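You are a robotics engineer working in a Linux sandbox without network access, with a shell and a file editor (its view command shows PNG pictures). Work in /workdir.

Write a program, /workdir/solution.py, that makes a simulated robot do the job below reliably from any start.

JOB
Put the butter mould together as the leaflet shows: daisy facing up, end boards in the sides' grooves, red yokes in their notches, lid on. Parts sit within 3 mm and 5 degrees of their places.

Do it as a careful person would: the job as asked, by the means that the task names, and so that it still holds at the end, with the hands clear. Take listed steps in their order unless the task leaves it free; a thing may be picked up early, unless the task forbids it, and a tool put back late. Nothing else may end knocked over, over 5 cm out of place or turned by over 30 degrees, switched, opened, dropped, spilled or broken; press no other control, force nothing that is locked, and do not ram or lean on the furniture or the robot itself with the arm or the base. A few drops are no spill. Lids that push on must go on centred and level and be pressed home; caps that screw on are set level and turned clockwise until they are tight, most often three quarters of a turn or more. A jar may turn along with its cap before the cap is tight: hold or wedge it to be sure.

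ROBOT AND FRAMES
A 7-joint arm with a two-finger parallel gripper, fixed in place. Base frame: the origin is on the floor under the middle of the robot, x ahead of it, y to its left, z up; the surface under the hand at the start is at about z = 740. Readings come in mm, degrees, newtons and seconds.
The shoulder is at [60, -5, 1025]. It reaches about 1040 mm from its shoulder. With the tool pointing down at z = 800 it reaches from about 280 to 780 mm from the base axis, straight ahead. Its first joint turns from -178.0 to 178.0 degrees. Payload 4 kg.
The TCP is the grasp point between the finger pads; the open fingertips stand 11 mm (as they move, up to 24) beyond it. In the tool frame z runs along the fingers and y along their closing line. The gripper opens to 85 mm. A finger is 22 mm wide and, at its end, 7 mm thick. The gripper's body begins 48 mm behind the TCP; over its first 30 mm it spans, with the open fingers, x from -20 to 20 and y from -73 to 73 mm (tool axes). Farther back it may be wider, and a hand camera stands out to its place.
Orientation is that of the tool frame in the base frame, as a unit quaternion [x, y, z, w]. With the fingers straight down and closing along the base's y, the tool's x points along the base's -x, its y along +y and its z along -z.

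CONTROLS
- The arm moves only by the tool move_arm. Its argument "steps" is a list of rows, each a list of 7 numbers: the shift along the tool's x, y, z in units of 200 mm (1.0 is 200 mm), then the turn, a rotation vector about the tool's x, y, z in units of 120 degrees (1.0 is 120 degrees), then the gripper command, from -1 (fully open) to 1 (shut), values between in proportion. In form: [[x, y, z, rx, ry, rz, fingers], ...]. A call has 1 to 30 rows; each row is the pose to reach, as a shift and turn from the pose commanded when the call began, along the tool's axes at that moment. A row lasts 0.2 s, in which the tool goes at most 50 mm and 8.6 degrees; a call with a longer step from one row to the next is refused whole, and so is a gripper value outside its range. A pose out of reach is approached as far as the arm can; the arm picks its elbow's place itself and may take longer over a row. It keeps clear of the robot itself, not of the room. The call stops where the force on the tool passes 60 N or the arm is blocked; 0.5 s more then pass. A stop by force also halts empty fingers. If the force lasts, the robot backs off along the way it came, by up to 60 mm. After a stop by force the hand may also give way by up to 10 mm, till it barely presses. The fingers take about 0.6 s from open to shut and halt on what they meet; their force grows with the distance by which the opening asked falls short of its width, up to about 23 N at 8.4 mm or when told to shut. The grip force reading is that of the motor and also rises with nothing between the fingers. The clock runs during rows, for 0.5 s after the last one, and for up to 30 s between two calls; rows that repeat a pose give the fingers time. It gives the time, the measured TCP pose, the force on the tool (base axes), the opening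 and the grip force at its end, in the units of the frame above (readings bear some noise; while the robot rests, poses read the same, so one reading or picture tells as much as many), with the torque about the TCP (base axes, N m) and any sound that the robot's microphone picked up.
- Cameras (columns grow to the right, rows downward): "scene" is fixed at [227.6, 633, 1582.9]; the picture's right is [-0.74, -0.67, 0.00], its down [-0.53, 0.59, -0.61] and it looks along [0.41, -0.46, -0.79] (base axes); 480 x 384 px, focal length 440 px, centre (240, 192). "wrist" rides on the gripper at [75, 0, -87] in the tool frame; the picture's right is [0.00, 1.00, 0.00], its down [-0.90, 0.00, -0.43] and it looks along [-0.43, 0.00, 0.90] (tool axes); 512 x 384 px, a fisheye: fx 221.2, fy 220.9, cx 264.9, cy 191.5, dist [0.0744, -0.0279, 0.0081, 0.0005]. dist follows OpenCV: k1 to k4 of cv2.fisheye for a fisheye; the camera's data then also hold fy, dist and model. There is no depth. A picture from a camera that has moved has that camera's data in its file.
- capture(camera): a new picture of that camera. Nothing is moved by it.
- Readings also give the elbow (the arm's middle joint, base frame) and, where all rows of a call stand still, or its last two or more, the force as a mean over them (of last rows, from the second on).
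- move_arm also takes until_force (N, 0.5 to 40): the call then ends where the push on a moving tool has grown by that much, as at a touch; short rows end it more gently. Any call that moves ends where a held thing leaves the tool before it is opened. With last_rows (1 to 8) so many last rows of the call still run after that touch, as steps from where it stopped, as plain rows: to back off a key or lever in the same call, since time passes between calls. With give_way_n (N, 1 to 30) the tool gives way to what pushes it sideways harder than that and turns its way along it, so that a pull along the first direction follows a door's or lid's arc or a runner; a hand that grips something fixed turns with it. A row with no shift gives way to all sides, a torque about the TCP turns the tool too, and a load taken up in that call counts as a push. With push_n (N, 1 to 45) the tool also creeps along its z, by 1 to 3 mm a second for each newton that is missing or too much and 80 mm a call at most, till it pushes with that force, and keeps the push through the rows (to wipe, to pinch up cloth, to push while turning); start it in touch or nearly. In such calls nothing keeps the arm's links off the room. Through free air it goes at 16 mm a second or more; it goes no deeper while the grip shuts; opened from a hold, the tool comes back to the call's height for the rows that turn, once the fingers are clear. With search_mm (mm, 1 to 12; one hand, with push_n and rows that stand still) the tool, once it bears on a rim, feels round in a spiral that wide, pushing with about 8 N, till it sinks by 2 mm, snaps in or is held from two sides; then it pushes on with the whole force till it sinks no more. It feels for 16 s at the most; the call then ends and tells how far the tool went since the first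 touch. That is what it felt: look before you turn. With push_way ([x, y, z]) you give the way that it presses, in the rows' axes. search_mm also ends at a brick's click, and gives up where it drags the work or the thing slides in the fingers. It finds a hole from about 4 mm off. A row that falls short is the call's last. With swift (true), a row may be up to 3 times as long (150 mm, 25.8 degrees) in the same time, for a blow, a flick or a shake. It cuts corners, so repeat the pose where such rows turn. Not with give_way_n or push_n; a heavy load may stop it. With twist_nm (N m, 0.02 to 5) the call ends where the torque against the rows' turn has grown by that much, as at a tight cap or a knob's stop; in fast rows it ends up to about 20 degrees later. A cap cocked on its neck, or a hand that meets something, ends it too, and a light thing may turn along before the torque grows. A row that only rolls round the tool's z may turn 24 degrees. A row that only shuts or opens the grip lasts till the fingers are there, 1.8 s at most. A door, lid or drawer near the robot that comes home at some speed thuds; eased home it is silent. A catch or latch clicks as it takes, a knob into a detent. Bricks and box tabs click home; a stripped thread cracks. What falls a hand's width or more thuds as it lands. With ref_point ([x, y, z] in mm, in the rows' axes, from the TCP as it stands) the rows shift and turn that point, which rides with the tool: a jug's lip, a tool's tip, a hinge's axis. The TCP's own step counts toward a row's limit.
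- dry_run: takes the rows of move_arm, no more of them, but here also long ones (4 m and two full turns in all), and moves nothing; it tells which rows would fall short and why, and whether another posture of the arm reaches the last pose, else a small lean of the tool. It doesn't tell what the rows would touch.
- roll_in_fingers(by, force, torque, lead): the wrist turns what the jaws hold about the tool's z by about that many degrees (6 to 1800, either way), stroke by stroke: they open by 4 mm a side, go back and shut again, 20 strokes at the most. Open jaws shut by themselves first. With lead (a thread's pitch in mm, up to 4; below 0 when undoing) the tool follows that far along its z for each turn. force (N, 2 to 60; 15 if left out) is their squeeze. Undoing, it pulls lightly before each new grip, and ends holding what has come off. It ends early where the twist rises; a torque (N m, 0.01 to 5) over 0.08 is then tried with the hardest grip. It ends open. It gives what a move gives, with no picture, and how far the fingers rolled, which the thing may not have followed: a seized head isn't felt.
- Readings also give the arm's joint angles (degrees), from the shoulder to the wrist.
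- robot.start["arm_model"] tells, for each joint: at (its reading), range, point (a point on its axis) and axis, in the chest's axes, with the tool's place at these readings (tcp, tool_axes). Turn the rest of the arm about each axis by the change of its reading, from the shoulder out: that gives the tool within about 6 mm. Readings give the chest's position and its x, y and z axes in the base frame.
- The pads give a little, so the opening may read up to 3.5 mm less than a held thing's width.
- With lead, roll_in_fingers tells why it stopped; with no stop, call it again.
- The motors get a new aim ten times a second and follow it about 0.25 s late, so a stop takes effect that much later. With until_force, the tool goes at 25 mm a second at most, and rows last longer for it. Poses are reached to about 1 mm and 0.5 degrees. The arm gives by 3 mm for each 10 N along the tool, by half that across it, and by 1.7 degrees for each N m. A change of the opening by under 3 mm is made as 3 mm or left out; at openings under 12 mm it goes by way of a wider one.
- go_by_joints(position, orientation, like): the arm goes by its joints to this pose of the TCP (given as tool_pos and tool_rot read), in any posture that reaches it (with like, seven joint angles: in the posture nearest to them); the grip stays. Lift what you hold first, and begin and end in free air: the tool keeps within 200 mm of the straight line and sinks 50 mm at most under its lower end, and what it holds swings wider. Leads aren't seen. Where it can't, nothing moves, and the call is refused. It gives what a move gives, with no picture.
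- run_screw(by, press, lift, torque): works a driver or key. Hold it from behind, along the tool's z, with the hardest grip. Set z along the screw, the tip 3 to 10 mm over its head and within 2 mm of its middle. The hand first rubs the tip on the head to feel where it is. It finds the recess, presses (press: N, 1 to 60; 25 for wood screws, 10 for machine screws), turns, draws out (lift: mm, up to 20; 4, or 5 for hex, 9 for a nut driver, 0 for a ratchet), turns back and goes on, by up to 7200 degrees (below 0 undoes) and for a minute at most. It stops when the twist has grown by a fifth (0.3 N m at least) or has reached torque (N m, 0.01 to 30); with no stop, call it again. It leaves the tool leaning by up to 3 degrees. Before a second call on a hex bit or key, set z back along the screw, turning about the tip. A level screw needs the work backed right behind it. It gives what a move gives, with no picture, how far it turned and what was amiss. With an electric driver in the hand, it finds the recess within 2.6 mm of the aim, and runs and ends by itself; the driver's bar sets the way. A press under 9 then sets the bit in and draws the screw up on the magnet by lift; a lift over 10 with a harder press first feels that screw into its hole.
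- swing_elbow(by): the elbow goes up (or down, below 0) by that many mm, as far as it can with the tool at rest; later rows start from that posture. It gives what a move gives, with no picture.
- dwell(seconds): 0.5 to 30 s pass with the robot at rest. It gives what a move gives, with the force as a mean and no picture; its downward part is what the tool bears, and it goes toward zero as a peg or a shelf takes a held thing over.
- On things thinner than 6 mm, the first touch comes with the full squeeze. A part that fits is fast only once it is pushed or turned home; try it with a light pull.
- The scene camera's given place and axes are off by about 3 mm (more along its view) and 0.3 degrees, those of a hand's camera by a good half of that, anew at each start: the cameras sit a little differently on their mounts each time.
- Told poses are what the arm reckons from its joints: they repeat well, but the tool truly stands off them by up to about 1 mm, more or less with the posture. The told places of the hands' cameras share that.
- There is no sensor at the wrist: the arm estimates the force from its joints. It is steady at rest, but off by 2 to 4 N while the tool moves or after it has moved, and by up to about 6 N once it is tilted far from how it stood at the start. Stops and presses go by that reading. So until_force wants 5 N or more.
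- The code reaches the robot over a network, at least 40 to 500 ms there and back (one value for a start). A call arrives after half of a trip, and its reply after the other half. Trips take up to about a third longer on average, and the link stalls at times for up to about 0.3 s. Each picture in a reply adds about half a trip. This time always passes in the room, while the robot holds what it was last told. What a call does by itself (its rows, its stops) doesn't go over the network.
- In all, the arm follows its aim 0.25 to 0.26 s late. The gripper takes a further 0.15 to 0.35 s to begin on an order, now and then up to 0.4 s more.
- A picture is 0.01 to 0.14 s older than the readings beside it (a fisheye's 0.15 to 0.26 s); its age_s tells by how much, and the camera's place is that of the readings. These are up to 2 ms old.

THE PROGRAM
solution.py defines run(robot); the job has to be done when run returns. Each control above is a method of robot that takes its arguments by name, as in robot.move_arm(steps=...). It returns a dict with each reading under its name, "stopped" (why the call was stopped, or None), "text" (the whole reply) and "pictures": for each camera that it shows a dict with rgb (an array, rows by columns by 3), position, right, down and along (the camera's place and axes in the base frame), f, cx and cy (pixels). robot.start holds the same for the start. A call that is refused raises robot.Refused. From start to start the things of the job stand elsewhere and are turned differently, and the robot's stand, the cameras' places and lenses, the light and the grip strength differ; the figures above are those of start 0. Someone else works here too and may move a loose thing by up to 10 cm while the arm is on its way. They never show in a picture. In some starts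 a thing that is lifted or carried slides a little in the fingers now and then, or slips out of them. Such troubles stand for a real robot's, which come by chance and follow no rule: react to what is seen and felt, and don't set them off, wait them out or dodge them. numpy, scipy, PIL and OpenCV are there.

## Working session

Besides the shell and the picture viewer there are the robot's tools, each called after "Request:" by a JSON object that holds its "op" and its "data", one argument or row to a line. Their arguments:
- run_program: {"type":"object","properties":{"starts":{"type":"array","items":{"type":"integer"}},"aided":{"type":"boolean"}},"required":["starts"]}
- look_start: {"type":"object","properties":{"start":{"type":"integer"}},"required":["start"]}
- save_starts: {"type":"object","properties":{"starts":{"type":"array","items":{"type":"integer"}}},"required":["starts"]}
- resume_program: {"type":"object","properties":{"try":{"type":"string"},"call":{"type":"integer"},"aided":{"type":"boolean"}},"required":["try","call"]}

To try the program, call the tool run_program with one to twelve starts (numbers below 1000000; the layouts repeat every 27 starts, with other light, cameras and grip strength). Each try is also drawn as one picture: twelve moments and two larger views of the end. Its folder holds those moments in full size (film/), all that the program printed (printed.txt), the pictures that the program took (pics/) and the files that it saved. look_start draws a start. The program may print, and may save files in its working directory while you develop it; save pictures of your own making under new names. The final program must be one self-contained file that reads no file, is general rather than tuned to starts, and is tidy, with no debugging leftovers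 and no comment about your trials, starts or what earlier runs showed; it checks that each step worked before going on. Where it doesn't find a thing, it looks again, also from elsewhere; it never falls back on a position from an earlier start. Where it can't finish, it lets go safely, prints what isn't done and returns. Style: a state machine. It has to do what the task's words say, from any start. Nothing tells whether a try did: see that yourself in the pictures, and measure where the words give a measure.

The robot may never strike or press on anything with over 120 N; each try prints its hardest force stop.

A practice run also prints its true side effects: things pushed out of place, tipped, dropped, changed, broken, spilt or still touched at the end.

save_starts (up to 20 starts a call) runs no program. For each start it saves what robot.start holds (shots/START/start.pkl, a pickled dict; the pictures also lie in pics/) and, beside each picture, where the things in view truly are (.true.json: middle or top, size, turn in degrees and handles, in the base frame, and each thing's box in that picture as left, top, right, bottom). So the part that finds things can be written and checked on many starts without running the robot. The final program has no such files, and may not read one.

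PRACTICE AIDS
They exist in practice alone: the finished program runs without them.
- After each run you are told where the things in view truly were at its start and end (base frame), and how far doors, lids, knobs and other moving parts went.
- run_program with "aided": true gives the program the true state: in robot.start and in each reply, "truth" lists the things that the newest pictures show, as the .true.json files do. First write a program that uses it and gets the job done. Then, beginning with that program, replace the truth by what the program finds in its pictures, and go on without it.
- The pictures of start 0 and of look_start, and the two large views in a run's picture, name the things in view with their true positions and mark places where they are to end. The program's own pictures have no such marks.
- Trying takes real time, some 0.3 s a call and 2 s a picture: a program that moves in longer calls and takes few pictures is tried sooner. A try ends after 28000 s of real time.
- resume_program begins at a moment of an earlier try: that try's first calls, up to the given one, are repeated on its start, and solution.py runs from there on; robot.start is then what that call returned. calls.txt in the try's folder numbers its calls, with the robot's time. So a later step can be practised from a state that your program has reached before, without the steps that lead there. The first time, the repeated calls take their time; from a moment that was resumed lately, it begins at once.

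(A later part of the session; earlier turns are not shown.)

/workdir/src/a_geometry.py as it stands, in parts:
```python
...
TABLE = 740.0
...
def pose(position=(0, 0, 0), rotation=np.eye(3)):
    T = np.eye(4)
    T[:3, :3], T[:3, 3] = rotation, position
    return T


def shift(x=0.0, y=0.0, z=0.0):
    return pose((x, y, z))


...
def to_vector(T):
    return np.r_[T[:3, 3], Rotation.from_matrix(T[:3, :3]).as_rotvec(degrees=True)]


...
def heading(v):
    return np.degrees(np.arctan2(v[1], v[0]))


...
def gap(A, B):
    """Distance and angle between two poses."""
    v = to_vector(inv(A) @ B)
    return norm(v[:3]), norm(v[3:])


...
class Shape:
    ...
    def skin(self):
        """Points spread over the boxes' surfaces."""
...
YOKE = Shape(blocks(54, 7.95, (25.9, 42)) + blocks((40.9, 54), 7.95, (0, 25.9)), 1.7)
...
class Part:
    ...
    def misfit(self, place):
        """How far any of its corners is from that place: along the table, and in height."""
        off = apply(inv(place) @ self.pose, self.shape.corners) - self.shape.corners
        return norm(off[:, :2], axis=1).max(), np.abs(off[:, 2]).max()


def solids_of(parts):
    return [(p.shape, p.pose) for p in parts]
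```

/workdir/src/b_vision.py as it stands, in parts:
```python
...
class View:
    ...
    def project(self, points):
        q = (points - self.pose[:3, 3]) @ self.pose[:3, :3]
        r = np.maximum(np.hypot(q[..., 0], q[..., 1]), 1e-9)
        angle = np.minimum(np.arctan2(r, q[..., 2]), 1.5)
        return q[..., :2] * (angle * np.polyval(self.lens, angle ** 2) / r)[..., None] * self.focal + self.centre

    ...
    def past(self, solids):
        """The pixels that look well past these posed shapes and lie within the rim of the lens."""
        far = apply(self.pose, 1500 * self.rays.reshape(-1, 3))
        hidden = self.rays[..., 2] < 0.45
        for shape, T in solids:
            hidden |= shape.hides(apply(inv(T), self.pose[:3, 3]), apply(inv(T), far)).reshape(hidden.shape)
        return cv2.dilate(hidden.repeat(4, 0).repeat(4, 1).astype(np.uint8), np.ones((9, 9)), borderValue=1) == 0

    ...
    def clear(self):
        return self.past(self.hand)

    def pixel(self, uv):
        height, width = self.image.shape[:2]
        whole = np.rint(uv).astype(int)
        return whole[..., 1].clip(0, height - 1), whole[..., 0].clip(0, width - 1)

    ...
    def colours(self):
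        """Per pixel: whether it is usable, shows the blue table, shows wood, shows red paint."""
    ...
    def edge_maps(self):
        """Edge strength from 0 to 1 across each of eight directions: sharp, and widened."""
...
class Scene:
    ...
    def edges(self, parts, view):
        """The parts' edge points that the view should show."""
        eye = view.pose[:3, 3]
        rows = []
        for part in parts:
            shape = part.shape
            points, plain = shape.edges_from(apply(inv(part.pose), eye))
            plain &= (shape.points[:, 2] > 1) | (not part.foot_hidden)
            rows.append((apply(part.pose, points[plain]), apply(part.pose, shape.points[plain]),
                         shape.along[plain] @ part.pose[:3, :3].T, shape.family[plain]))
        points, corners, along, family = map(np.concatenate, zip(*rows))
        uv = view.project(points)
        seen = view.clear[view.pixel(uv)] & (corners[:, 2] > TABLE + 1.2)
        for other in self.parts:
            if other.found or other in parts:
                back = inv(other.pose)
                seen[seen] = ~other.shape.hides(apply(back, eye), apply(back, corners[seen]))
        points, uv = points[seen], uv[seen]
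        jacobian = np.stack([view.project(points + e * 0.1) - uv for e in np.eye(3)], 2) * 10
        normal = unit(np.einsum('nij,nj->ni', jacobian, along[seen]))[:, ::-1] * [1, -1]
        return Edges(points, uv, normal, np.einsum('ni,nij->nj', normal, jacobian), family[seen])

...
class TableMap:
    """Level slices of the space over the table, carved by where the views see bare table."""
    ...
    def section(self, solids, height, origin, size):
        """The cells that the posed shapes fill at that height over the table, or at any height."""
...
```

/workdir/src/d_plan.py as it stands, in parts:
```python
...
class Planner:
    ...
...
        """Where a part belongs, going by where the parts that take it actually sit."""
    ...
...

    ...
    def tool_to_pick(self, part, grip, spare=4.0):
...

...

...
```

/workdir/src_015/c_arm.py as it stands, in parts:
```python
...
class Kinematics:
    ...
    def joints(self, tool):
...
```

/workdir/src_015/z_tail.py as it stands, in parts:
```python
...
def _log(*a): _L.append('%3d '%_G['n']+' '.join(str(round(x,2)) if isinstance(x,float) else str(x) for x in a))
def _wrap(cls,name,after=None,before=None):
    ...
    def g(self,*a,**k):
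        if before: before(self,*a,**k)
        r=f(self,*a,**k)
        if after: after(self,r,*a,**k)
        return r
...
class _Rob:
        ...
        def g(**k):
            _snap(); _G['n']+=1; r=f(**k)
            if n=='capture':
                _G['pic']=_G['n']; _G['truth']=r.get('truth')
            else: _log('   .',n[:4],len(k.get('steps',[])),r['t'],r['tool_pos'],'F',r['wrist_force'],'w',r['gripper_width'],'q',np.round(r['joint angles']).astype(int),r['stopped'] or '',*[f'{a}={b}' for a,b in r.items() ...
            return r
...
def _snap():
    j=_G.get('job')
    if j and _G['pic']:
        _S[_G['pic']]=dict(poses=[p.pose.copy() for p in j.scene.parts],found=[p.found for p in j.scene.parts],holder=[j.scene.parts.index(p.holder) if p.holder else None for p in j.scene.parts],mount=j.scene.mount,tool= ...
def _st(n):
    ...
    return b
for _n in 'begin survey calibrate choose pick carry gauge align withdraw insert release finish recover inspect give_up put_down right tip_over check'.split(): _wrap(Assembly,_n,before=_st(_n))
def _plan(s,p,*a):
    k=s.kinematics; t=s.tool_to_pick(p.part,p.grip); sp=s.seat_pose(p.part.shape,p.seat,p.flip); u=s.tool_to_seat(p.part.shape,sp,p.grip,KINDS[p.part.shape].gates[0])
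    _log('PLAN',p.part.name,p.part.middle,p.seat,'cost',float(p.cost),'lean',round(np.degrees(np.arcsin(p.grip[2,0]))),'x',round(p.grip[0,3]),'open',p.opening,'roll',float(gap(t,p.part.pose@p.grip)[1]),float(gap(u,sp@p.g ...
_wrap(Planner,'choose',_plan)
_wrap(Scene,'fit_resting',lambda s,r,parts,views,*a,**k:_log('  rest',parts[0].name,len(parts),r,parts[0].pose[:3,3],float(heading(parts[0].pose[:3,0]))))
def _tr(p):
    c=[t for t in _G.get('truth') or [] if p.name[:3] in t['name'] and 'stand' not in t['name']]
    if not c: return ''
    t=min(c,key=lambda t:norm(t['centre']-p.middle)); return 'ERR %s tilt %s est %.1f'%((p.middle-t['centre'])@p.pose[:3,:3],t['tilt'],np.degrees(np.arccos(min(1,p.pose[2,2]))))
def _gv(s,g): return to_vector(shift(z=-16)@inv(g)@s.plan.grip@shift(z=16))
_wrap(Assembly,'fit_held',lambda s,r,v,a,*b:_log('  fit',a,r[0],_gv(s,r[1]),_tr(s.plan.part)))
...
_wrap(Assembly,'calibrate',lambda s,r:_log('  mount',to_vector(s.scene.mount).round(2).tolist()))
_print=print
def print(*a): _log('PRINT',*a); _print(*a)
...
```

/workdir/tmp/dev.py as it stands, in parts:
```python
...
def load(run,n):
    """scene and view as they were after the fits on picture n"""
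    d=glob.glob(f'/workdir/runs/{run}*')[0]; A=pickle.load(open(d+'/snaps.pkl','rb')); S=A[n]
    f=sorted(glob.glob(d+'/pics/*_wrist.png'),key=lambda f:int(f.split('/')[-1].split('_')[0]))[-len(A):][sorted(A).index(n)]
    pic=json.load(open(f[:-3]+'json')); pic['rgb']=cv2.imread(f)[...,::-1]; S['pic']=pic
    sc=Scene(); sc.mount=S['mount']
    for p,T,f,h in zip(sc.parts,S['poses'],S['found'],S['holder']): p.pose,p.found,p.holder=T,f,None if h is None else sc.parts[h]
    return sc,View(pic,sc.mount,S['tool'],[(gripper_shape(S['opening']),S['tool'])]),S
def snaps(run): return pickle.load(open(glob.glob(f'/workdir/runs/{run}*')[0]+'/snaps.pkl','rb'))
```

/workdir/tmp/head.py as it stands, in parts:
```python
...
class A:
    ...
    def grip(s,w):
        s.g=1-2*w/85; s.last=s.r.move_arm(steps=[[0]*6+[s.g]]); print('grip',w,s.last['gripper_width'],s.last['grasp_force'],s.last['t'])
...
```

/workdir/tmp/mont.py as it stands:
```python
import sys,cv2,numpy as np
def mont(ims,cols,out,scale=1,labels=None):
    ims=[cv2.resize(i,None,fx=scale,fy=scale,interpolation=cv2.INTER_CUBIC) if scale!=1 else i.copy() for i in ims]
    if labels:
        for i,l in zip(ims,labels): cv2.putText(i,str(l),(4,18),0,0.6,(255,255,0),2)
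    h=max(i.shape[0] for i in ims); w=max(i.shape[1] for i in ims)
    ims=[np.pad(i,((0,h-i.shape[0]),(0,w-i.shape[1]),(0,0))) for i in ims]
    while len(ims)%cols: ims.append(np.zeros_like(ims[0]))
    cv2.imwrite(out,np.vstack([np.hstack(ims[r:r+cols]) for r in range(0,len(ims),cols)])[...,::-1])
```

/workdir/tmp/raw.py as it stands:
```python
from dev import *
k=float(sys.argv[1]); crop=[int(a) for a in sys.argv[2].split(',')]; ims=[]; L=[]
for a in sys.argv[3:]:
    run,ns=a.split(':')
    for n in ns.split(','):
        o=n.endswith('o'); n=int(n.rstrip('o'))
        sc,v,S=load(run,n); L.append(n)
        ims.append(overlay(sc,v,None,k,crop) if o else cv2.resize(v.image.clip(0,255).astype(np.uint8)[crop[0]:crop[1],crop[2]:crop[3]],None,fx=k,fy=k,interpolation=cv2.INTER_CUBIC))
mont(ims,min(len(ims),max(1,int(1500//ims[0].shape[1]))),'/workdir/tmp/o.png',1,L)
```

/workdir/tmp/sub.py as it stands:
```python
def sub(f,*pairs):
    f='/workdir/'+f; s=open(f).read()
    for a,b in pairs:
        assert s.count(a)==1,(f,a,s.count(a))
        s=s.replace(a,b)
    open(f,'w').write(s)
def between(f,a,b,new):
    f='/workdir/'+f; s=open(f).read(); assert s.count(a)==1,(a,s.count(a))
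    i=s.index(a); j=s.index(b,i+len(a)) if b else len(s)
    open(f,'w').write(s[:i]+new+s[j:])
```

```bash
        return [self.GRID[cell] for cell in self.peaks(cv2.GaussianBlur(strange, (0, 0), 8), 0.12, 35, 4)]

    def free_spot(self, known, centre, radius):
        """A place with room all round, about that far from the centre."""
        room = cv2.distanceTransform(np.uint8(self.top & ~self.footprint(known, 1)), cv2.DIST_L2, 5) * self.CELL
        away = (self.GRID - centre)[..., :2]
        score = np.minimum(room, 150) - 0.5 * np.abs(norm(away, axis=2) - radius) - 0.02 * np.abs(away[..., 1])
        return self.GRID[np.unravel_index(score.argmax(), score.shape)]


def nearest_views(views, point, count=4):
    showing = [v for v in views if v.clear[v.pixel(v.project(point))]]
    return sorted(showing, key=lambda v: norm(v.pose[:3, 3] - point))[:count]


def locate(scene, root, views):
    """Looks for a thing, with what it holds, where it last was and all over the table; gives the best support."""
    parts = scene.group(root)
    last = shift(*root.middle[:2])
    solids = [(p.shape, inv(last) @ p.pose) for p in parts]
    best, best_poses = SEEN, [p.pose for p in parts]
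    for move in [last] + ([] if root.floor is None else scene.table.candidates(solids, scene.known)):
        for part, (_, T) in zip(parts, solids):
            part.pose = move @ T
        support = scene.fit_resting(parts, nearest_views(views, root.middle), 8)
        if support > best and scene.clearance(apply(root.pose, root.shape.skin)) > -4:
            best, best_poses = support, [p.pose for p in parts]
    for part, T in zip(parts, best_poses):
        part.pose = T
    return best


def take_stock(scene, views):
    """Finds the things that are not yet accounted for, as far as they stand as they did."""
    scene.table = TableMap(views)
    for root in [p for p in scene.parts if p.holder is None and not p.found]:
        if locate(scene, root, views) > SEEN:
            group = scene.group(root)
            for part in group:
                part.found = True
            for part in group:
                near = nearest_views(views, part.middle)
                if part.seat is None:
                    face_right_way(part, near)
                if part is not root and scene.belied(part, near):
                    part.found = False
                    part.loosen()
    scene.table.outline(scene.known)


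''')
sub(f,('''    def search(self, body, views, span):''','''    def belied(self, part, views):
        """Whether the views should show the part well and do not."""
        in_sight = max((len(self.edges([part], view).uv) for view in views), default=0)
        return in_sight > len(part.shape.points) / 5 and self.support([part], views, 1.5) < 0.35

    def search(self, body, views, span):'''),
('''# ---------------------------------------------------------------- seeing
''','''# ---------------------------------------------------------------- seeing

SEEN = 0.5

'''))
sub('tmp/dev.py',("View(pic,S['tool'],S['opening'],sc.mount)","View(pic,sc.mount,S['tool'],[(gripper_shape(S['opening']),S['tool'])])"))
E
python3 e1.py
cat > ../src/d_plan.py <<'E'
# ---------------------------------------------------------------- planning

# width: between the fingers; low: how far down the fingers reach, from the part's foot; offsets and yaws: the
# grips to choose from; seats: x, y, z and turn on the base; gates: the heights over its seat at which the part
# can catch on a rim; roll: by how much it may lean on its way in.
Step = namedtuple('Step', 'shape width low offsets yaws seats gates roll')
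STEPS = (
    Step(DAISY, 53.5, 1.5, (0,), (0, 180), [(0, 0, 24, 0)], (7,), 3),
    Step(SIDE, 12, 30, (0, 18, -18, 36, -36), (0, 180), [(0, -34, 16, 0), (0, 34, 16, 180)], (8,), 6),
    Step(END, 8, 22, (0,), (0, 180), [(-58, 0, 24, 90), (58, 0, 24, 90)], (52, 14), 4),
    Step(YOKE, 16, 32.5, (0,), (0, 180), [(-78, 0, 44, 90), (78, 0, 44, 90)], (6,), 9),
    Step(LID, 30, 22, (0,), range(0, 360, 30), [(0, 0, 64, 0)], (12,), 3),
)
# Beside an end board the fingers have room for a yoke's very top only, too little to carry it by. So a yoke is
# brought with a deep grip, perched on the sides' ends next to its notches, and gripped anew there.
PERCH = Step(YOKE, 16, 14, (0,), (0, 180), [(-91, 0, 50, 90), (91, 0, 50, 90)], (26,), 12)
PAD = np.array([(x, 0, z) for x in np.linspace(-11, 11, 12) for z in np.linspace(-36, 0, 25)])

# A grip's pose is the tool's in the part's frame, its depth how far the fingers reach over the part.
Grip = namedtuple('Grip', 'cost pose width depth')
# A plan with no step only stands the part on the table, in that stance.
Plan = namedtuple('Plan', 'cost part grip opening stance step seat flip', defaults=(None, None, 0))


def fitting_grips(step):
    """The grips from above with which a part can be put in; a lean above 0 raises the camera."""
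    for offset, yaw, lean in itertools.product(step.offsets, step.yaws, (0, 8, -8, 16, -16, 24, -24, 32, 40)):
        tip = shift(z=step.low + 11 * np.sin(np.radians(abs(lean)))) @ turn('y', lean) @ DOWN
        on_part = PAD[apply(tip, PAD)[:, 2] < step.shape.high[2]]
        tip = shift(offset) @ turn('z', yaw) @ shift(-apply(tip, on_part)[:, 0].mean()) @ tip
        cost = (lean / (25 if lean > 0 else 14)) ** 2 + (offset / 25) ** 2 + 0.5 * abs(np.sin(np.radians(yaw)))
        yield Grip(cost, tip @ shift(z=-fingertip(step.width)), step.width, -on_part[:, 2].min())


def any_grips(shape):
    """Grips from all round, with the fingertips short of the faces that the part may lie on."""
    boxes = [((x - 40, x + 40), (-6, 6), (0, 60)) for x in (-40, 0, 40)] if shape is SIDE else shape.boxes
    for box, stance, angle in itertools.product(np.array(boxes), STANCES, range(0, 360, 15)):
        middle, half = box.mean(1), np.ptp(box, axis=1) / 2
        frame = stance @ turn('x', 90) @ turn('y', angle)
        across, closing, ahead = np.abs(frame[:3, :3].T)
        width = 2 * half @ closing
        deepest = min(8, *((half - 1.5 - 11 * across)[ahead > 0.1] / ahead[ahead > 0.1]))
        for advance in np.arange(deepest, -60, -2) if width < 81 else ():
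            on_part = PAD[(np.abs(apply(frame @ shift(z=advance), PAD)) < half).all(1)]
            if len(on_part) >= 20 and on_part[:, 2].min() > -32:
                tool = pose(middle) @ frame @ shift(z=advance - fingertip(width))
                hand = gripper_shape(min(width + 7, 85))
                if min(shape.distance(apply(tool, hand.skin)), hand.distance(apply(inv(tool), shape.points))) > 1:
                    cost = 60 / len(on_part) + norm(middle - shape.middle) / 60
                    yield Grip(cost, tool, width, -on_part[:, 2].min())
                    break


class Planner:
    """Chooses which part goes where, and how it is held."""

    def __init__(self, scene, kinematics):
        self.scene, self.kinematics = scene, kinematics

    def seat_pose(self, step, seat, flip):
        """Where a part belongs, going by where the parts that take it actually sit."""
        scene, (x, y, z, yaw) = self.scene, step.seats[seat]
        sides, ends = ([inv(scene.base.pose) @ p.pose for p in parts if p.seat is not None]
                       for parts in (scene.sides, scene.ends))
        if step.shape in (END, YOKE) and len(sides) == 2:
            a, b = sorted((apply(T, np.array([x * T[0, 0], 0, 57])) for T in sides), key=lambda p: p[1])
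            (x, y, _), yaw = (a + b) / 2, heading(b - a)
        elif step.shape is LID and len(sides) == len(ends) == 2:
            x = np.mean([apply(T, np.array([0, 0, 51]))[0] for T in ends])
            y = np.mean([apply(T, np.array([0, 0, 60]))[1] for T in sides])
        return scene.base.pose @ shift(x, y, z) @ turn('z', yaw + flip)

    def vacancies(self, step):
        """The seats of that step that are still free, each with the turns that the part may go in with."""
        taken = [p.seat for p in self.scene.parts if p.shape is step.shape]
        flips = (0,) if step.shape is SIDE else (0, 180)
        return [(seat, flip) for seat in range(len(step.seats)) if seat not in taken for flip in flips]

    def nearest_vacancy(self, step, part):
        return min(self.vacancies(step), key=lambda vacancy: norm(part.misfit(self.seat_pose(step, *vacancy))))

    def rest_poses(self, part, stances):
        """The part's poses on a free spot of the table."""
        shoulder = self.kinematics.shoulder
        spot = self.scene.table.free_spot([p for p in self.scene.known if p is not part], shoulder, 500)
        facing = pose(spot) @ turn('z', heading(spot - shoulder))
        return [part.shape.set_on(facing @ stance @ pose(-part.shape.middle), TABLE) for stance in stances]

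    def tool_for(self, place, grip, pivot_height, most, spare):
        """The tool's pose with the part at that place, rolled about the part's length if the reach needs it."""
        pivot = apply(place, np.array([0, 0, pivot_height]))
        return self.kinematics.within_reach(place @ grip, pivot, place[:3, 0], most, spare)

    def tool_to_pick(self, part, grip, spare=4.0):
        perched = part.shape is YOKE and part.holder is not None
        return self.tool_for(part.pose, grip.pose, 26 if perched else 5, 12 if perched else 7, spare)

    def tool_to_seat(self, step, seat_pose, grip, height, spare=4.0):
        pivot_height = 26 if step.shape is YOKE else max(step.gates[0] - height, 0) / 2
        return self.tool_for(seat_pose @ shift(z=height), grip, pivot_height, step.roll, spare)

    @staticmethod
    def hand_points(opening, part=None, grip=None):
        """Points on the hand, and on the part if it is held with that grip, in the tool frame."""
        load = [] if grip is None else [apply(inv(grip), part.shape.skin)]
        return np.vstack([gripper_shape(min(opening, 85)).skin, WRIST.skin] + load)

    def room(self, tool, opening, part):
        return self.scene.clearance(apply(tool, self.hand_points(opening)), [part])

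    def reach_cost(self, tool, level):
        lacking = max(7.5 - self.kinematics.spare(tool), 0)
        return (self.kinematics.strain(tool) + 1.5 * gap(tool, level)[1] + 2 * lacking
                + max(25 - self.kinematics.spare(tool), 0) / 30)

    def seat_cost(self, step, seat_pose, grip):
        return max(self.reach_cost(self.tool_to_seat(step, seat_pose, grip, height, 7.5),
                                   seat_pose @ shift(z=height) @ grip) for height in (0, step.gates[0] + 3))

    def opening_for(self, part, grip):
        """The cost of getting the fingers round the part, and how wide to open them."""
        tool = self.tool_to_pick(part, grip)
        return min((extra + 3 * max(3 - self.room(tool, grip.width + play, part), 0), grip.width + play)
                   for play, extra in ((16, 0), (7, 1)))

    def fitting(self, step, part, vacancies):
        """The easiest way to take the part to one of these seats."""
        options = []
        for grip in fitting_grips(step):
            cost = grip.cost + self.reach_cost(self.tool_to_pick(part, grip, 7.5), part.pose @ grip.pose)
            options += [(cost + self.seat_cost(step, self.seat_pose(step, *v), grip.pose), v, grip) for v in vacancies]
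        best = None
        for cost, vacancy, grip in sorted(options, key=lambda option: option[0]):
            if best and cost >= best.cost:
                break
            seated = self.tool_to_seat(step, self.seat_pose(step, *vacancy), grip.pose, 0)
            squeeze, opening = self.opening_for(part, grip)
            cost += squeeze + 3 * max(0.5 - self.room(seated, grip.width + 6, part), 0)
            if best is None or cost < best.cost:
                best = Plan(cost, part, grip, opening, turn('z', -heading(grip.pose[:3, 0])), step, *vacancy)
        return best

    def righting(self, part):
        """The first of the moves that tip a fallen part from stance to stance till it stands upright."""
        def hold_cost(place, grip):
            tool = place @ grip.pose
            if tool[2, 2] > -0.45:
                return np.inf
            return (grip.cost / 2 + 8 * (1 + tool[2, 2]) ** 2 + self.reach_cost(tool, tool)
                    + 3 * max(3 - self.room(tool, grip.width + 7, part), 0))

        stances = [turn('z', yaw) @ stance for stance in STANCES for yaw in range(0, 360, 30)]
        grips = list(any_grips(part.shape))
        costs = np.array([[hold_cost(T, grip) for grip in grips] for T in self.rest_poses(part, stances)])
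        to_go = np.array([0 if stance[2, 2] > 0.5 else np.inf for stance in stances])
        for _ in range(3):
            to_go = np.minimum(to_go, 3 + (costs + (costs + to_go[:, None]).min(0)).min(1))
        total = costs + to_go[:, None] + [hold_cost(part.pose, grip) for grip in grips]
        i, j = np.unravel_index(total.argmin(), total.shape)
        return Plan(total[i, j] + 5, part, grips[j], self.opening_for(part, grips[j])[1], stances[i])

    def next_move(self, step, parts):
        """What to do next about these parts, which do not sit in their places yet."""
        for part in parts:
            vacancy = self.nearest_vacancy(step, part)
            if self.begun(step, part, self.seat_pose(step, *vacancy)) and not self.burdened(part, parts):
                return self.fitting(step, part, [vacancy])
        step = PERCH if step.shape is YOKE else step
        vacancies = self.vacancies(step)
        fallen = [p for p in parts if p.floor is None or p.pose[2, 2] < 0.9]
        if fallen:
            part = max(fallen, key=lambda p: (not self.burdened(p, parts), p.middle[2]))
            plans = [self.righting(part)] + ([self.fitting(step, part, vacancies)] if part.pose[2, 2] > 0.7 else [])
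            return min(plans, key=lambda plan: plan.cost)
        ways = [[self.fitting(step, part, [v for v in vacancies if v[0] == seat]) for part, seat in zip(parts, order)]
                for order in itertools.permutations({seat for seat, _ in vacancies})]
        return min(min(ways, key=lambda way: sum(plan.cost for plan in way)), key=lambda plan: plan.cost)

    @staticmethod
    def begun(step, part, seat_pose):
        """Whether the part lies on or in its seat already, short of being home."""
        sideways, high = part.misfit(seat_pose)
        return sideways < 20 and high < step.gates[0] + 4

    @staticmethod
    def burdened(part, others):
        """Whether one of the others leans on the part."""
        return any(p.floor is None and p.pose[2, 2] < part.pose[2, 2]
                   and part.shape.distance(apply(inv(part.pose) @ p.pose, p.shape.skin)) < 3 for p in others)


E
cat > ../src/e_job.py <<'E'
# ---------------------------------------------------------------- the job

# Places to look from: bearing and distance from the shoulder, and the tool's outward tilt.
LOOKOUTS = ((-28, 400, 5), (-1, 400, 5), (26, 400, 5), (53, 400, 5), (34, 500, 30),
            (44, 630, 19), (22, 630, 19), (0, 630, 19), (-22, 630, 19), (2, 500, 30))
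LOOKOUT_HEIGHT = TABLE + 260
# Places to look from round a point: the tool's turn, and its step aside as a share of its height.
ROUND = ((-100, 0), (-15, -0.7), (15, 0.7), (100, -0.7))
# Hand and load travel above the tallest loose thing, wherever that may have been moved to.
TALLEST = TABLE + 66
HOVER_HEIGHT = TABLE + 92
MOST_TROUBLES, MOST_MOVES = 25, 60


class Assembly:
    """The state machine. Each state is a method that returns the next state, or None at the end."""

    def __init__(self, robot):
        self.robot = robot
        self.arm, self.kinematics, self.scene = Arm(robot), Kinematics(robot.start), Scene()
        self.planner = Planner(self.scene, self.kinematics)
        self.views, self.calibrated = [], False
        self.troubles = self.moves = 0
        self.plan = None
        self.grip = None
        self.gates, self.aside = [], np.eye(4)
        self.misses = self.withdrawals = 0

    def run(self):
        state = self.begin
        while state:
            try:
                state = state()
            except (Trouble, self.robot.Refused) as trouble:
                print(f'{state.__name__}: {trouble}')
                self.troubles += 1
                if state == self.give_up:
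                    state = self.report
                else:
                    state = self.recover if self.troubles < MOST_TROUBLES else self.give_up

    # ------------------------------------------------------------ moving

    @property
    def held(self):
        return None if self.grip is None else self.plan.part

    def check(self, arrived=True):
        if self.held and self.arm.opening < 3:
            raise Trouble(f'the {self.held.name} has slipped out of the fingers')
        if not arrived:
            raise Trouble(f'the arm stopped short ({self.arm.reading["stopped"]})')

    def move(self, goal, step=15.0, **options):
        self.check(self.arm.line(goal, step, **options))

    def travel(self, goal):
        """Goes to a pose in free air by the lowest arc that clears everything."""
        def room(tool):
            return self.scene.clearance(apply(tool, points), [self.held])

        arm, kinematics, ends = self.arm, self.kinematics, (self.arm.aim, goal)
        points = self.planner.hand_points(arm.opening, self.held, self.grip)
        lowest = max(min(T[2, 3] for T in ends), TALLEST - min((points @ T[2, :3]).min() for T in ends))
        wanted = min(room(T) for T in ends) - 2
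        best_cost, best = np.inf, None
        for rise, bow in itertools.product((15, 40, 70, 100, 140, 190), (0, 70, 150)):
            cost = rise / 100 + bow / 300
            if cost >= best_cost:
                continue
            path = kinematics.arc(*ends, arm.reading['joint angles'][6], lowest + rise, bow)
            away = [min(norm((T - end)[:2, 3]) + gap(T, end)[1] for end in ends) for T in path]
            cost += max(0, *(min(wanted + a, 20) - room(T) for T, a in zip(path, away)))
            cost += max(kinematics.strain(T) for T in path)
            if cost < best_cost:
                best_cost, best = cost, path
        self.check(arm.follow(best + [goal]))

    def backed_off(self, tool, clear):
        """The pose drawn back along the fingers till they are that far clear of the part."""
        return self.kinematics.within_reach(tool @ shift(z=-self.plan.grip.depth - clear), spare=4)

    def lookout(self, bearing, distance, tilt):
        foot = shift(*self.kinematics.shoulder[:2]) @ turn('z', bearing)
        return foot @ shift(distance, 0, LOOKOUT_HEIGHT) @ turn('y', -tilt) @ HALF_TURN @ DOWN

    def seat_pose(self):
        return self.planner.seat_pose(self.plan.step, self.plan.seat, self.plan.flip)

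    def over(self, seat, height):
        """The tool's pose that holds the part this high over the seat."""
        return self.planner.tool_to_seat(self.plan.step, seat, self.grip, height)

    def hover(self, x=0.0, y=0.0):
        seat = pose(self.scene.base.pose[:3, :2] @ [x, y]) @ self.seat_pose()
        return self.kinematics.within_reach(self.over(seat, HOVER_HEIGHT - seat[2, 3]), spare=4)

    def beside_mould(self):
        """A hover over bare table."""
        def cost(tool):
            below = apply(part.shape.set_on(tool @ inv(self.grip), TABLE + 18), part.shape.skin)
            return (gap(tool, self.arm.aim)[0] / 100 + gap(tool, self.hover())[1] / 5 + self.kinematics.strain(tool)
                    - self.scene.clearance(below, [part]) / 4)

        part = self.held
        return min((self.hover(r * np.cos(a), r * np.sin(a)) for r in (80, 120, 160, 200)
                    for a in np.arange(8) * np.pi / 4), key=cost)

    def lower(self, seat, height, **options):
        """Takes the part to that height over the seat; tells whether it got there without meeting anything."""
        arrived = self.arm.line(self.over(seat, height), 4.5, until_force=14, **options)
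        self.check()
        return arrived

    def sinks(self, seat, push_to, enough):
        """Pushes the part lightly down towards one height; tells whether it got below the other."""
        self.move(self.over(seat, push_to), 2.2, touching=True)
        return self.arm.pose[2, 3] < self.over(seat, enough)[2, 3]

    def let_go(self, place, holder=None):
        """Eases off the push, opens the fingers and draws them away from the part, which stays at that place."""
        self.move(shift(z=0.3) @ self.arm.pose, touching=True)
        self.held.put(place, holder)
        self.grip = None
        self.arm.set_fingers(self.plan.grip.width + 7)
        self.move(self.backed_off(self.arm.aim, 20), 8)

    # ------------------------------------------------------------ looking

    def look(self, past_load=False):
        picture = self.robot.capture(camera='wrist')['pictures']['wrist']
        tool, held = self.arm.pose, self.held
        hand = [(gripper_shape(self.arm.opening), tool)]
        if held:
            held.pose = tool @ inv(self.grip)
            hand += [(held.shape, shift(z=-slide) @ held.pose) for slide in (0, 15) if past_load]
        return View(picture, self.scene.mount, tool, hand)

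    def look_from(self, tools):
        views = []
        for tool in tools:
            self.travel(tool)
            views.append(self.look(past_load=True))
        return views

    def look_round(self, point, height):
        """Views of a point from several sides."""
        facing = pose(point) @ turn('z', heading(point - self.kinematics.shoulder) + 180)
        tools = [facing @ turn('z', yaw) @ shift(0.5 * height - 60, aside * height, height) @ DOWN
                 for yaw, aside in sorted(ROUND, reverse=self.arm.reading['joint angles'][6] > 0)]
        tools = [self.kinematics.within_reach(tool, spare=25) for tool in tools]
        return self.look_from(t for t in tools if self.planner.room(t, self.arm.opening, self.held) > 15)

    def fit_mould(self, view):
        """Measures the base with all that sits in it, then the play of each board."""
        scene = self.scene
        group = scene.group(scene.base)
        if scene.fit_resting(group, [view], 4) < SEEN:
            raise Trouble('the mould is not where it was')
        boards = [p for p in group if p.shape in (SIDE, END) and p.seat is not None]
        if boards:
            scene.refine([Body([p], (0.25, 0.25, 0.1, 0.05, 0.05, 0.15)) for p in boards], [view], (2, 1.5, 1.5))

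    def fit_held(self, view, along, down, swing):
        """Fits the part within these bounds of its known place in the fingers; gives the support and the grip."""
        part, scene = self.held, self.scene
        part.pose = shift(z=-np.mean(down)) @ view.tool @ inv(self.grip)
        pads = apply(view.tool, np.array([0, 0, fingertip(self.plan.grip.width) - 8]))
        drop, twist = np.ptp(down) / 2, min(swing, 5) if part.shape is LID else 0.3
        body = Body([part], (along / 2, 0.5, drop, 0.15, swing / 2, twist), pose(pads, part.pose[:3, :3]))
        if drop > 1:
            scene.search(body, [view], (along, 0.8, drop, 0, swing, twist))
        scene.refine([body], [view], (1.5, 1.5, 1.2))
        return scene.support([part], [view]), inv(part.pose) @ view.tool

    def track_held(self, view):
        """Follows the part if it has slid down in the fingers; tells whether it was made out."""
        part, scene = self.held, self.scene
        part.foot_hidden = True
        lower_support, lower = self.fit_held(view, 1, (1, 23), 1.5)
        _, self.grip = self.fit_held(view, 0.25, (-0.12, 0.12), 0.25)
        if lower_support > scene.support([part], [view], 1.3) + 0.08:
            self.grip, part.pose = lower, view.tool @ inv(lower)
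        made_out = scene.support([part], [view], 1.3, family=1) >= 0.3
        part.foot_hidden = False
        return made_out

    def sight(self):
        """Measures the held part and the mould in one picture; tells whether the part was made out."""
        view = self.look()
        if not self.track_held(view):
            return False
        self.fit_mould(view)
        return True

    # ------------------------------------------------------------ states

    def begin(self):
        first = self.lookout(*LOOKOUTS[0])
        self.arm.take_posture(first, self.kinematics.joints(first))
        return self.survey

    def survey(self):
        """Looks over the whole table, from slightly other places each time."""
        swing = 5 * np.sin(2 * self.troubles)
        self.views = self.look_from(self.lookout(bearing + swing, *rest) for bearing, *rest in LOOKOUTS)
        for part in self.scene.parts:
            part.found = part is self.held
        take_stock(self.scene, self.views)
        return self.seek if self.calibrated else self.calibrate

    def calibrate(self):
        """Finds how the wrist camera sits on its mount, from views of the parts from all round."""
        def adjust(reaches):
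            scene.refine([Body([p], (5, 5, 0.3, 0.05, 0.05, 5), prior=p.settled) for p in scene.known],
                         self.views, reaches, calibrate=True)

        scene = self.scene
        if not scene.base.found:
            raise Trouble('the base is not to be seen')
        adjust((3, 2, 1.5))
        close = self.look_round(scene.base.middle, 125)
        self.views += close
        adjust((6, 5, 4, 3, 2, 2, 1.5, 1.5))
        if any(scene.support([scene.base], [view]) < SEEN for view in close):
            scene.mount = np.eye(4)
            raise Trouble('the base is not where it was')
        self.calibrated = True
        return self.seek

    def seek(self):
        """Looks closely for what is missing: where it was last, and wherever something unknown lies."""
        scene = self.scene
        if scene.missing:
            spots = [p.middle for p in scene.missing if p.floor is None]
            for x, y, _ in spots + scene.table.strange_spots(self.views, scene.known):
                spot = np.array([x, y, TABLE + 20])
                close = self.look_round(spot, 170)
                self.views += close
                take_stock(scene, self.views)
                for part in scene.missing:
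                    hunt(scene, part, close, spot)
                if not scene.missing:
                    break
            else:
                raise Trouble('not to be seen: ' + ', '.join(p.name for p in scene.missing))
        return self.carry if self.held else self.choose

    def choose(self):
        """Notes which parts sit in their places, and plans the next move."""
        scene, planner = self.scene, self.planner
        for step in STEPS:
            loose = []
            for part in [p for p in scene.parts if p.shape is step.shape and p.seat is None]:
                seat, flip = planner.nearest_vacancy(step, part)
                if max(part.misfit(planner.seat_pose(step, seat, flip))) < 2.8:
                    part.seat, part.holder = seat, scene.base
                else:
                    loose.append(part)
            if loose:
                self.moves += 1
                self.plan = planner.next_move(step, loose)
                return self.pick if self.moves <= MOST_MOVES and self.plan.cost < 200 else self.give_up
        return self.finish

    def pick(self):
        plan, part, arm = self.plan, self.plan.part, self.arm
        arm.set_fingers(plan.opening)
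        self.travel(self.kinematics.within_reach(self.backed_off(self.planner.tool_to_pick(part, plan.grip), 22)))
        view = self.look()
        if self.scene.fit_resting([part], [view]) < SEEN:
            raise Trouble(f'the {part.name} is not where it was')
        if face_right_way(part, [view]):
            return self.choose
        tool = self.planner.tool_to_pick(part, plan.grip)
        self.move(self.backed_off(tool, 6))
        if not arm.line(tool, 5, until_force=12) and gap(tool, arm.pose)[0] > 3:
            raise Trouble(f'the fingers do not get round the {part.name}')
        arm.set_fingers(0)
        if abs(arm.opening - plan.grip.width + 1) > 4:
            arm.set_fingers(plan.opening)
            raise Trouble(f'the {part.name} is not between the fingers')
        self.grip, self.withdrawals = plan.grip.pose, 0
        part.loosen()
        return self.lift

    def lift(self):
        """Lifts the part clear; one that lies on its seat already is only lifted over the rim that it bears on."""
        step, part = self.plan.step, self.held
        begun = step and self.planner.begun(step, part, self.seat_pose())
        self.move(self.kinematics.within_reach(shift(z=3.5 if begun else 20) @ self.arm.aim, spare=4), 6)
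        if not begun:
            return self.carry
        self.gates = [gate for gate in step.gates if gate < part.misfit(self.seat_pose())[1] + 3.5]
        self.misses, self.aside = 0, np.eye(4)
        return self.insert

    def carry(self):
        plan = self.plan
        if (not plan.step or self.withdrawals > 4
                or self.planner.seat_cost(plan.step, self.seat_pose(), self.grip) > plan.cost + 15):
            return self.set_down
        self.travel(self.hover())
        return self.align

    def align(self):
        step = self.plan.step
        self.gates, self.misses, self.aside = list(step.gates), 0, np.eye(4)
        off_daisy = shift(y=-1.2 if step.shape is SIDE else 0)
        if not self.sight():
            return self.withdraw
        seat = self.seat_pose() @ off_daisy
        self.move(self.over(seat, min((inv(seat) @ self.held.pose)[2, 3] - 4, step.gates[0] + 22)), 8)
        return self.insert if self.lower(seat, step.gates[0] + 4) else self.withdraw

    def insert(self):
        """Takes the part past the next rim; where it bears on the rim, it is lifted and tried a little aside."""
        if not self.sight():
            return self.withdraw
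        if not self.gates:
            return self.press
        gate, angle = self.gates[0], 2.4 * self.misses
        aside = self.aside @ shift(*(0.6 * np.sqrt(self.misses) * np.array([np.sin(angle), np.cos(angle)])))
        seat = self.seat_pose() @ aside
        if not self.lower(seat, gate + 1.5, touching=gate != self.plan.step.gates[0]):
            return self.withdraw
        if self.sinks(seat, gate - 3.5, gate - 2.2):
            self.gates, self.misses, self.aside = self.gates[1:], 0, aside
            return self.insert if self.gates else self.press
        self.misses += 1
        self.move(self.over(seat, gate + 3.5), 4, touching=True)
        return self.insert if self.misses < 12 else self.withdraw

    def press(self):
        seat = self.seat_pose() @ self.aside
        near = self.arm.pose[2, 3] < self.over(seat, 7)[2, 3] or self.lower(seat, 4, touching=True)
        return self.release if near and self.sinks(seat, -1.5, 2.5) else self.withdraw

    def withdraw(self):
        self.withdrawals += 1
        self.move(self.hover(), 5)
        return self.gauge

    def gauge(self):
        """Measures anew how the part lies in the fingers, with bare table behind it."""
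        self.travel(self.beside_mould())
        view = self.look()
        fits = [self.fit_held(view, *span) for span in ((1, (-4, 22), 1.5), (4, (-4, 12), 10), (15, (-10, 22), 45))]
        support, grip = fits[np.argmax([support - 0.06 * i for i, (support, _) in enumerate(fits)])]
        if support < SEEN:
            return self.set_down
        self.grip = grip
        return self.carry

    def release(self):
        part, scene = self.held, self.scene
        self.let_go(self.seat_pose(), scene.base)
        view = self.look()
        self.fit_mould(view)
        body = Body([part], (2, 2, 0.5, 0.3, 0.3, 2))
        scene.search(body, [view], (2, 2, 0, 0, 0, 2))
        scene.refine([body], [view])
        if scene.support([part], [view]) < 0.4:
            part.loosen()
            raise Trouble(f'the {part.name} does not sit where it was put')
        return self.choose

    def set_down(self):
        """Stands the part on the table, to be gripped afresh."""
        part = self.held
        place, = self.planner.rest_poses(part, [self.plan.stance])
        self.travel(shift(z=25) @ place @ self.grip)
        self.arm.line(shift(z=-2) @ place @ self.grip, 2, touching=True, until_force=8)
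        self.check()
        self.let_go(place)
        if self.scene.fit_resting([part], [self.look()], 8) < SEEN:
            raise Trouble(f'the {part.name} does not stand where it was put')
        return self.choose

    def recover(self):
        """Notes a lost part and rises clear, to take stock afresh."""
        arm, kinematics = self.arm, self.kinematics
        arm.follow([arm.aim] * 3, touching=True)
        if self.held and arm.opening < 3:
            self.held.pose = arm.pose @ inv(self.grip)
            self.held.found, self.grip = False, None
        rise = max(LOOKOUT_HEIGHT - 100 - arm.aim[2, 3], 30)
        arm.follow([kinematics.within_reach(shift(z=rise * t) @ arm.aim, spare=4) for t in eased(rise, 10)])
        arm.follow(kinematics.arc(arm.aim, self.lookout(*LOOKOUTS[0]), arm.reading['joint angles'][6],
                                  LOOKOUT_HEIGHT, 0))
        return self.begin

    def give_up(self):
        if self.held:
            self.set_down()
        return self.finish()

    def finish(self):
        self.travel(self.lookout(*LOOKOUTS[1]))
        return self.report

    def report(self):
        undone = [p.name for step in STEPS for p in self.scene.parts if p.shape is step.shape and p.seat is None]
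        print('Not in place: ' + ', '.join(undone) if undone else 'The butter mould is assembled.')
        return None


def run(robot):
    Assembly(robot).run()
E
```

```text
(no output)
```

```bash
cd /workdir && cat > src/b_zhunt.py <<'E'
class Hunt:
    """A search for a fallen part, which may lie any way up and lean on other things."""

    def __init__(self, scene, part, views):
        self.scene, self.shape, self.views = scene, part.shape, views
        self.evidence = [self.news(view) for view in views]
        self.relief = np.full(TableMap.GRID.shape[:2], TABLE)
        for height in range(2, 112, 2):
            cut = scene.table.section(solids_of(scene.known), height, TableMap.GRID[0, 0, :2], self.relief.shape)
            self.relief[cv2.erode(cut, np.ones((3, 3))) > 0] = TABLE + height

    def news(self, view):
        """What the known parts leave unexplained: edges from sharp to wide, and colour that speaks for or against."""
        e = self.scene.edges(self.scene.known, view)
        fresh = view.clear.astype(np.uint8)
        along = 5 * e.normal[:, ::-1] * [1, -1]
        cv2.polylines(fresh, np.rint(np.stack([e.uv - along, e.uv + along], 1)).astype(np.int32), False, 0, 2)
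        edges = [np.array([cv2.blur(cv2.dilate(m * fresh, np.ones((n, n))), (n, n)) for m in view.edge_maps[0]])
                 for n in (1, 3, 7)]
        _, table, wood, red = view.colours.transpose(2, 0, 1)
        mine, rivals = (red, self.scene.yokes) if self.shape is YOKE else (wood, self.scene.parts)
        return edges, (mine & view.past(solids_of(p for p in rivals if p.found))) - 1.5 * table

    def dropped(self, turns, middles):
        """The middles with which the part, so turned, rests on what is under it."""
        points = (self.shape.skin[::len(self.shape.skin) // 90 + 1] - self.shape.middle) @ turns + middles[:, None]
        cells = np.rint((points - TableMap.GRID[0, 0])[..., :2] / TableMap.CELL).astype(int)
        cells = cells.clip(0, np.array(self.relief.shape) - 1)
        return middles + np.outer((self.relief[cells[..., 0], cells[..., 1]] - points[..., 2]).max(1), [0, 0, 1])

    def scores(self, turns, middles, level):
        shape = self.shape
        some = np.flatnonzero(shape.convex)
        some = some[np.linspace(0, len(some) - 1, (150, 100, 60)[level]).astype(int)]
        local = shape.points[some] - shape.middle
        points, along = local @ turns + middles[:, None], shape.along[some] @ turns
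        total = 0
        for view, (edges, colour) in zip(self.views, self.evidence):
            uv = view.project(points)
            direction = np.rint(heading((view.project(points + along) - uv).T).T / 22.5 + 4).astype(int) % 8
            ray = np.einsum('nij,nj->ni', turns, view.pose[:3, 3] - middles)[:, None] - local
            facing = np.maximum((ray * shape.face_a[some]).sum(2), (ray * shape.face_b[some]).sum(2)) > 0
            total = total + (edges[level][(direction, *view.pixel(uv))] * facing).sum(1) / facing.sum(1).clip(1)
            inner = 0.8 * uv + 0.2 * np.roll(uv, len(some) // 3, 1)
            total = total + 0.3 * colour[view.pixel(inner)].mean(1)
        return total / len(self.views) - 0.01 * (np.abs(self.dropped(turns, middles) - middles)[:, 2] - 3).clip(0, 10)


def hunt(scene, part, views, spot):
    pass


E
cd tmp && python3 - <<'E'
from sub import *
f='src/z_tail.py'
sub(f,("holder=[j.scene","floor=[p.floor for p in j.scene.parts],seat=[p.seat for p in j.scene.parts],holder=[j.scene"),
("j.plan.flip,j.plan.grip)","j.plan.flip,j.plan.grip.pose)"),
("'begin survey calibrate choose pick carry gauge align withdraw insert release finish recover inspect give_up put_down right tip_over check'","'begin survey calibrate seek choose pick lift carry gauge align withdraw insert press release finish recover give_up set_down'"))
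between(f,'def _plan(s,p,*a):','_wrap(Scene,','''def _plan(s,p,*a):
    k=s.kinematics; t=s.tool_to_pick(p.part,p.grip); g=p.grip.pose
    if not p.step:
        u=s.rest_poses(p.part,[p.stance])[0]@g
        return _log('PLAN',p.part.name,'TIP',p.part.middle,'up',p.part.pose[2,:3],'->',p.stance[2,:3],u[:3,3],'cost',float(p.cost),'w',float(p.grip.width),'d',float(p.grip.depth),'tilts',np.degrees(np.arccos([-t[2,2],-u[2,2]])),k.joints(t)[4:].round(),k.joints(u)[4:].round())
    sp=s.seat_pose(p.step,p.seat,p.flip); u=s.tool_to_seat(p.step,sp,g,p.step.gates[0])
    _log('PLAN',p.part.name,p.part.middle,p.step.seats[p.seat],'cost',float(p.cost),'lean',round(np.degrees(np.arcsin(g[2,0]))),'x',round(g[0,3]),'open',p.opening,'roll',float(gap(t,p.part.pose@g)[1]),float(gap(u,sp@g)[1]),'j7',round(k.joints(t)[6]),round(k.joints(u)[6]))
_wrap(Planner,'next_move',_plan)
''')
between(f,'def _gv(','_print=print','''def _gv(s,g): return to_vector(shift(z=-16)@inv(g)@s.plan.grip.pose@shift(z=16))
_wrap(Assembly,'track_held',lambda s,r,v:_log('  held',r,_gv(s,s.grip),_tr(s.plan.part)))
_wrap(Assembly,'sight',lambda s,r:_log('  sight',r,to_vector(inv(s.seat_pose())@s.plan.part.pose)))
_wrap(Assembly,'sinks',lambda s,r,seat,to,*a:_log('  SINK',to,r,to_vector(inv(s.seat_pose())@s.arm.pose@inv(s.grip)),'F',s.arm.reading['wrist_force']))
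_wrap(Assembly,'release',lambda s,r:_log('  MISFIT',s.plan.part.name,np.array(s.plan.part.misfit(s.seat_pose())),to_vector(inv(s.seat_pose())@s.plan.part.pose),_tr(s.plan.part)))
_wrap(Assembly,'gauge',lambda s,r:_log('  gauged',_gv(s,s.grip)))
_wrap(Assembly,'calibrate',lambda s,r:_log('  mount',to_vector(s.scene.mount).round(2).tolist()))
''')
sub('tmp/dev.py',("    return sc,View","    for p,f,s in zip(sc.parts,S.get('floor',[]),S.get('seat',[])): p.floor,p.seat=f,s\n    return sc,View"))
E
cd .. && cat > hook_survey.py <<'E'
def HOOK(j):
    def seek():
        print('missing',[p.name for p in j.scene.parts if not p.found])
    j.seek=seek; j.recover=seek
E
./build.sh hook_survey.py
```

```text
(no output)
```

Request:
{"op": "run_program", "data": {
  "starts": [22,25],
  "aided": true
}}

```text
start 22: the program ran to its end; ended at 74 s after 29 calls; force stops 0; side effects: none; picture: runs/016_start22/film.png
truly, at the start (base frame, mm): mould base middle [685.0, 178.0, 756.0], turned 3.0 degrees; daisy plate middle [511.0, -5.0, 747.0], turned -106.0 degrees; grooved side middle [704.0, 401.0, 776.0], turned -53.0 degrees; end board middle [624.0, 26.0, 771.0], turned -116.0 degrees; locking yoke middle [337.0, 237.0, 761.0], turned 96.0 degrees; grooved side middle [752.0, 438.0, 776.0], turned -53.0 degrees; end board middle [674.0, 1.0, 771.0], turned -116.0 degrees; locking yoke middle [442.0, 151.0, 761.0], turned 121.0 degrees; mould lid middle [729.0, -243.0, 764.0], turned -26.0 degrees; narrow drying stand middle [649.0, 13.0, 748.0], turned -116.0 degrees
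truly, at the end (base frame, mm): mould base middle [685.0, 178.0, 756.0], turned 3.0 degrees; daisy plate middle [511.0, -5.0, 747.0], turned -106.0 degrees; grooved side middle [704.0, 401.0, 776.0], turned -53.0 degrees; end board middle [624.0, 26.0, 771.0], turned -116.0 degrees; locking yoke middle [337.0, 237.0, 761.0], turned 96.0 degrees; grooved side middle [752.0, 438.0, 776.0], turned -53.0 degrees; end board middle [674.0, 1.0, 771.0], turned -116.0 degrees; locking yoke middle [442.0, 151.0, 761.0], turned 121.0 degrees; mould lid middle [729.0, -243.0, 764.0], turned -26.0 degrees; narrow drying stand middle [649.0, 13.0, 748.0], turned -116.0 degrees; wide drying stand middle [728.0, 419.0, 748.0], turned -53.0 degrees; leaflet middle [961.0, 21.0, 873.0], turned -92.0 degrees
missing []

start 25: the program ran to its end; ended at 73 s after 29 calls; force stops 0; side effects: none; picture: runs/016_start25/film.png
truly, at the start (base frame, mm): mould base middle [634.0, 185.0, 756.0], turned -26.0 degrees; daisy plate middle [405.0, 66.0, 747.0], turned -57.0 degrees; grooved side middle [661.0, 476.0, 776.0], turned -61.0 degrees; end board middle [628.0, 11.0, 771.0], turned -111.0 degrees; locking yoke middle [430.0, 501.0, 761.0], turned 66.0 degrees; grooved side middle [713.0, 505.0, 776.0], turned -61.0 degrees; end board middle [679.0, -8.0, 771.0], turned -111.0 degrees; locking yoke middle [535.0, 500.0, 761.0], turned -94.0 degrees; mould lid middle [615.0, -106.0, 764.0], turned -2.0 degrees; narrow drying stand middle [654.0, 2.0, 748.0], turned -111.0 degrees
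truly, at the end (base frame, mm): mould base middle [634.0, 185.0, 756.0], turned -26.0 degrees; daisy plate middle [405.0, 66.0, 747.0], turned -57.0 degrees; grooved side middle [661.0, 476.0, 776.0], turned -61.0 degrees; end board middle [628.0, 11.0, 771.0], turned -111.0 degrees; locking yoke middle [430.0, 501.0, 761.0], turned 66.0 degrees; grooved side middle [713.0, 505.0, 776.0], turned -61.0 degrees; end board middle [679.0, -8.0, 771.0], turned -111.0 degrees; locking yoke middle [535.0, 500.0, 761.0], turned -94.0 degrees; mould lid middle [615.0, -106.0, 764.0], turned -2.0 degrees; narrow drying stand middle [654.0, 2.0, 748.0], turned -111.0 degrees; leaflet middle [926.0, 101.0, 873.0], turned -91.0 degrees; wide drying stand middle [687.0, 491.0, 748.0], turned -61.0 degrees
missing ['wide stand', 'side', 'side']
```

```bash
cd /workdir && ./lg 016_start25 | head -30; cd tmp; python3 - <<'E'
from dev import *
S=snaps('016_start25'); print(sorted(S))
E
python3 raw.py 0.7 0,384,0,512 016_start25:3,5,7,9,11,13,15,17
```

```text
 0 STATE begin cpu 0
 1 STATE survey cpu 0
 21 rest base 1 0.0 [ 0. 0. 740.] 0.0
 21 rest base 1 0.88 [632.7 184.6 738. ] -26.29
 21 rest base 1 0.14 [645.2 178.4 738.3] -26.16
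 21 rest base 1 0.14 [620. 190.8 738.2] -26.28
 21 rest base 1 -0.1 [657.2 172.5 738.4] -26.16
 21 rest wide stand 3 0.0 [ 0. 0. 740.] 0.0
 21 rest wide stand 3 -1.11 [ 600.9 -108.1 740.1] 1.42
 21 rest wide stand 3 -1.02 [ 626.4 -106.2 739.9] -4.04
 21 rest wide stand 3 -0.89 [695.1 495. 740.2] 24.19
 21 rest wide stand 3 -0.28 [699.8 464.8 738.9] -65.5
 21 rest lid 1 0.0 [ 0. 0. 740.] 0.0
 21 rest lid 1 0.9 [ 612.7 -106.1 739. ] -2.44
 21 rest lid 1 0.87 [ 613.2 -106. 739. ] -2.63
 21 rest lid 1 -0.39 [389.3 68.9 740.1] -58.88
 21 rest lid 1 -0.14 [ 601.4 -105.3 739.5] -2.75
 21 rest daisy plate 1 0.0 [ 0. 0. 740.] 0.0
 21 rest daisy plate 1 0.92 [403.6 65.6 739.1] -57.34
 21 rest daisy plate 1 -0.05 [656.1 -2.5 739.8] -20.81
 21 rest daisy plate 1 -0.38 [645. 2. 739.7] -20.51
 21 rest daisy plate 1 0.16 [408.5 58.2 739.5] -57.38
 21 rest narrow stand 3 0.0 [ 0. 0. 740.] 0.0
 21 rest narrow stand 3 0.84 [651.9 1.4 738.9] 69.36
 21 rest narrow stand 3 0.04 [653.9 5.5 739.9] -102.49
 21 rest narrow stand 3 -0.2 [653.6 -6.3 739.8] -96.22
 21 rest narrow stand 3 -0.22 [698.8 562.7 739.9] 17.6
 21 rest yoke 1 0.0 [ 0. 0. 740.] 0.0
 21 rest yoke 1 0.83 [429.3 499.3 738.9] 65.52
 21 rest yoke 1 0.89 [533.9 499.2 738.2] 85.67
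[3, 5, 7, 9, 11, 13, 15, 17, 19, 21, 23, 25, 27, 29]
```

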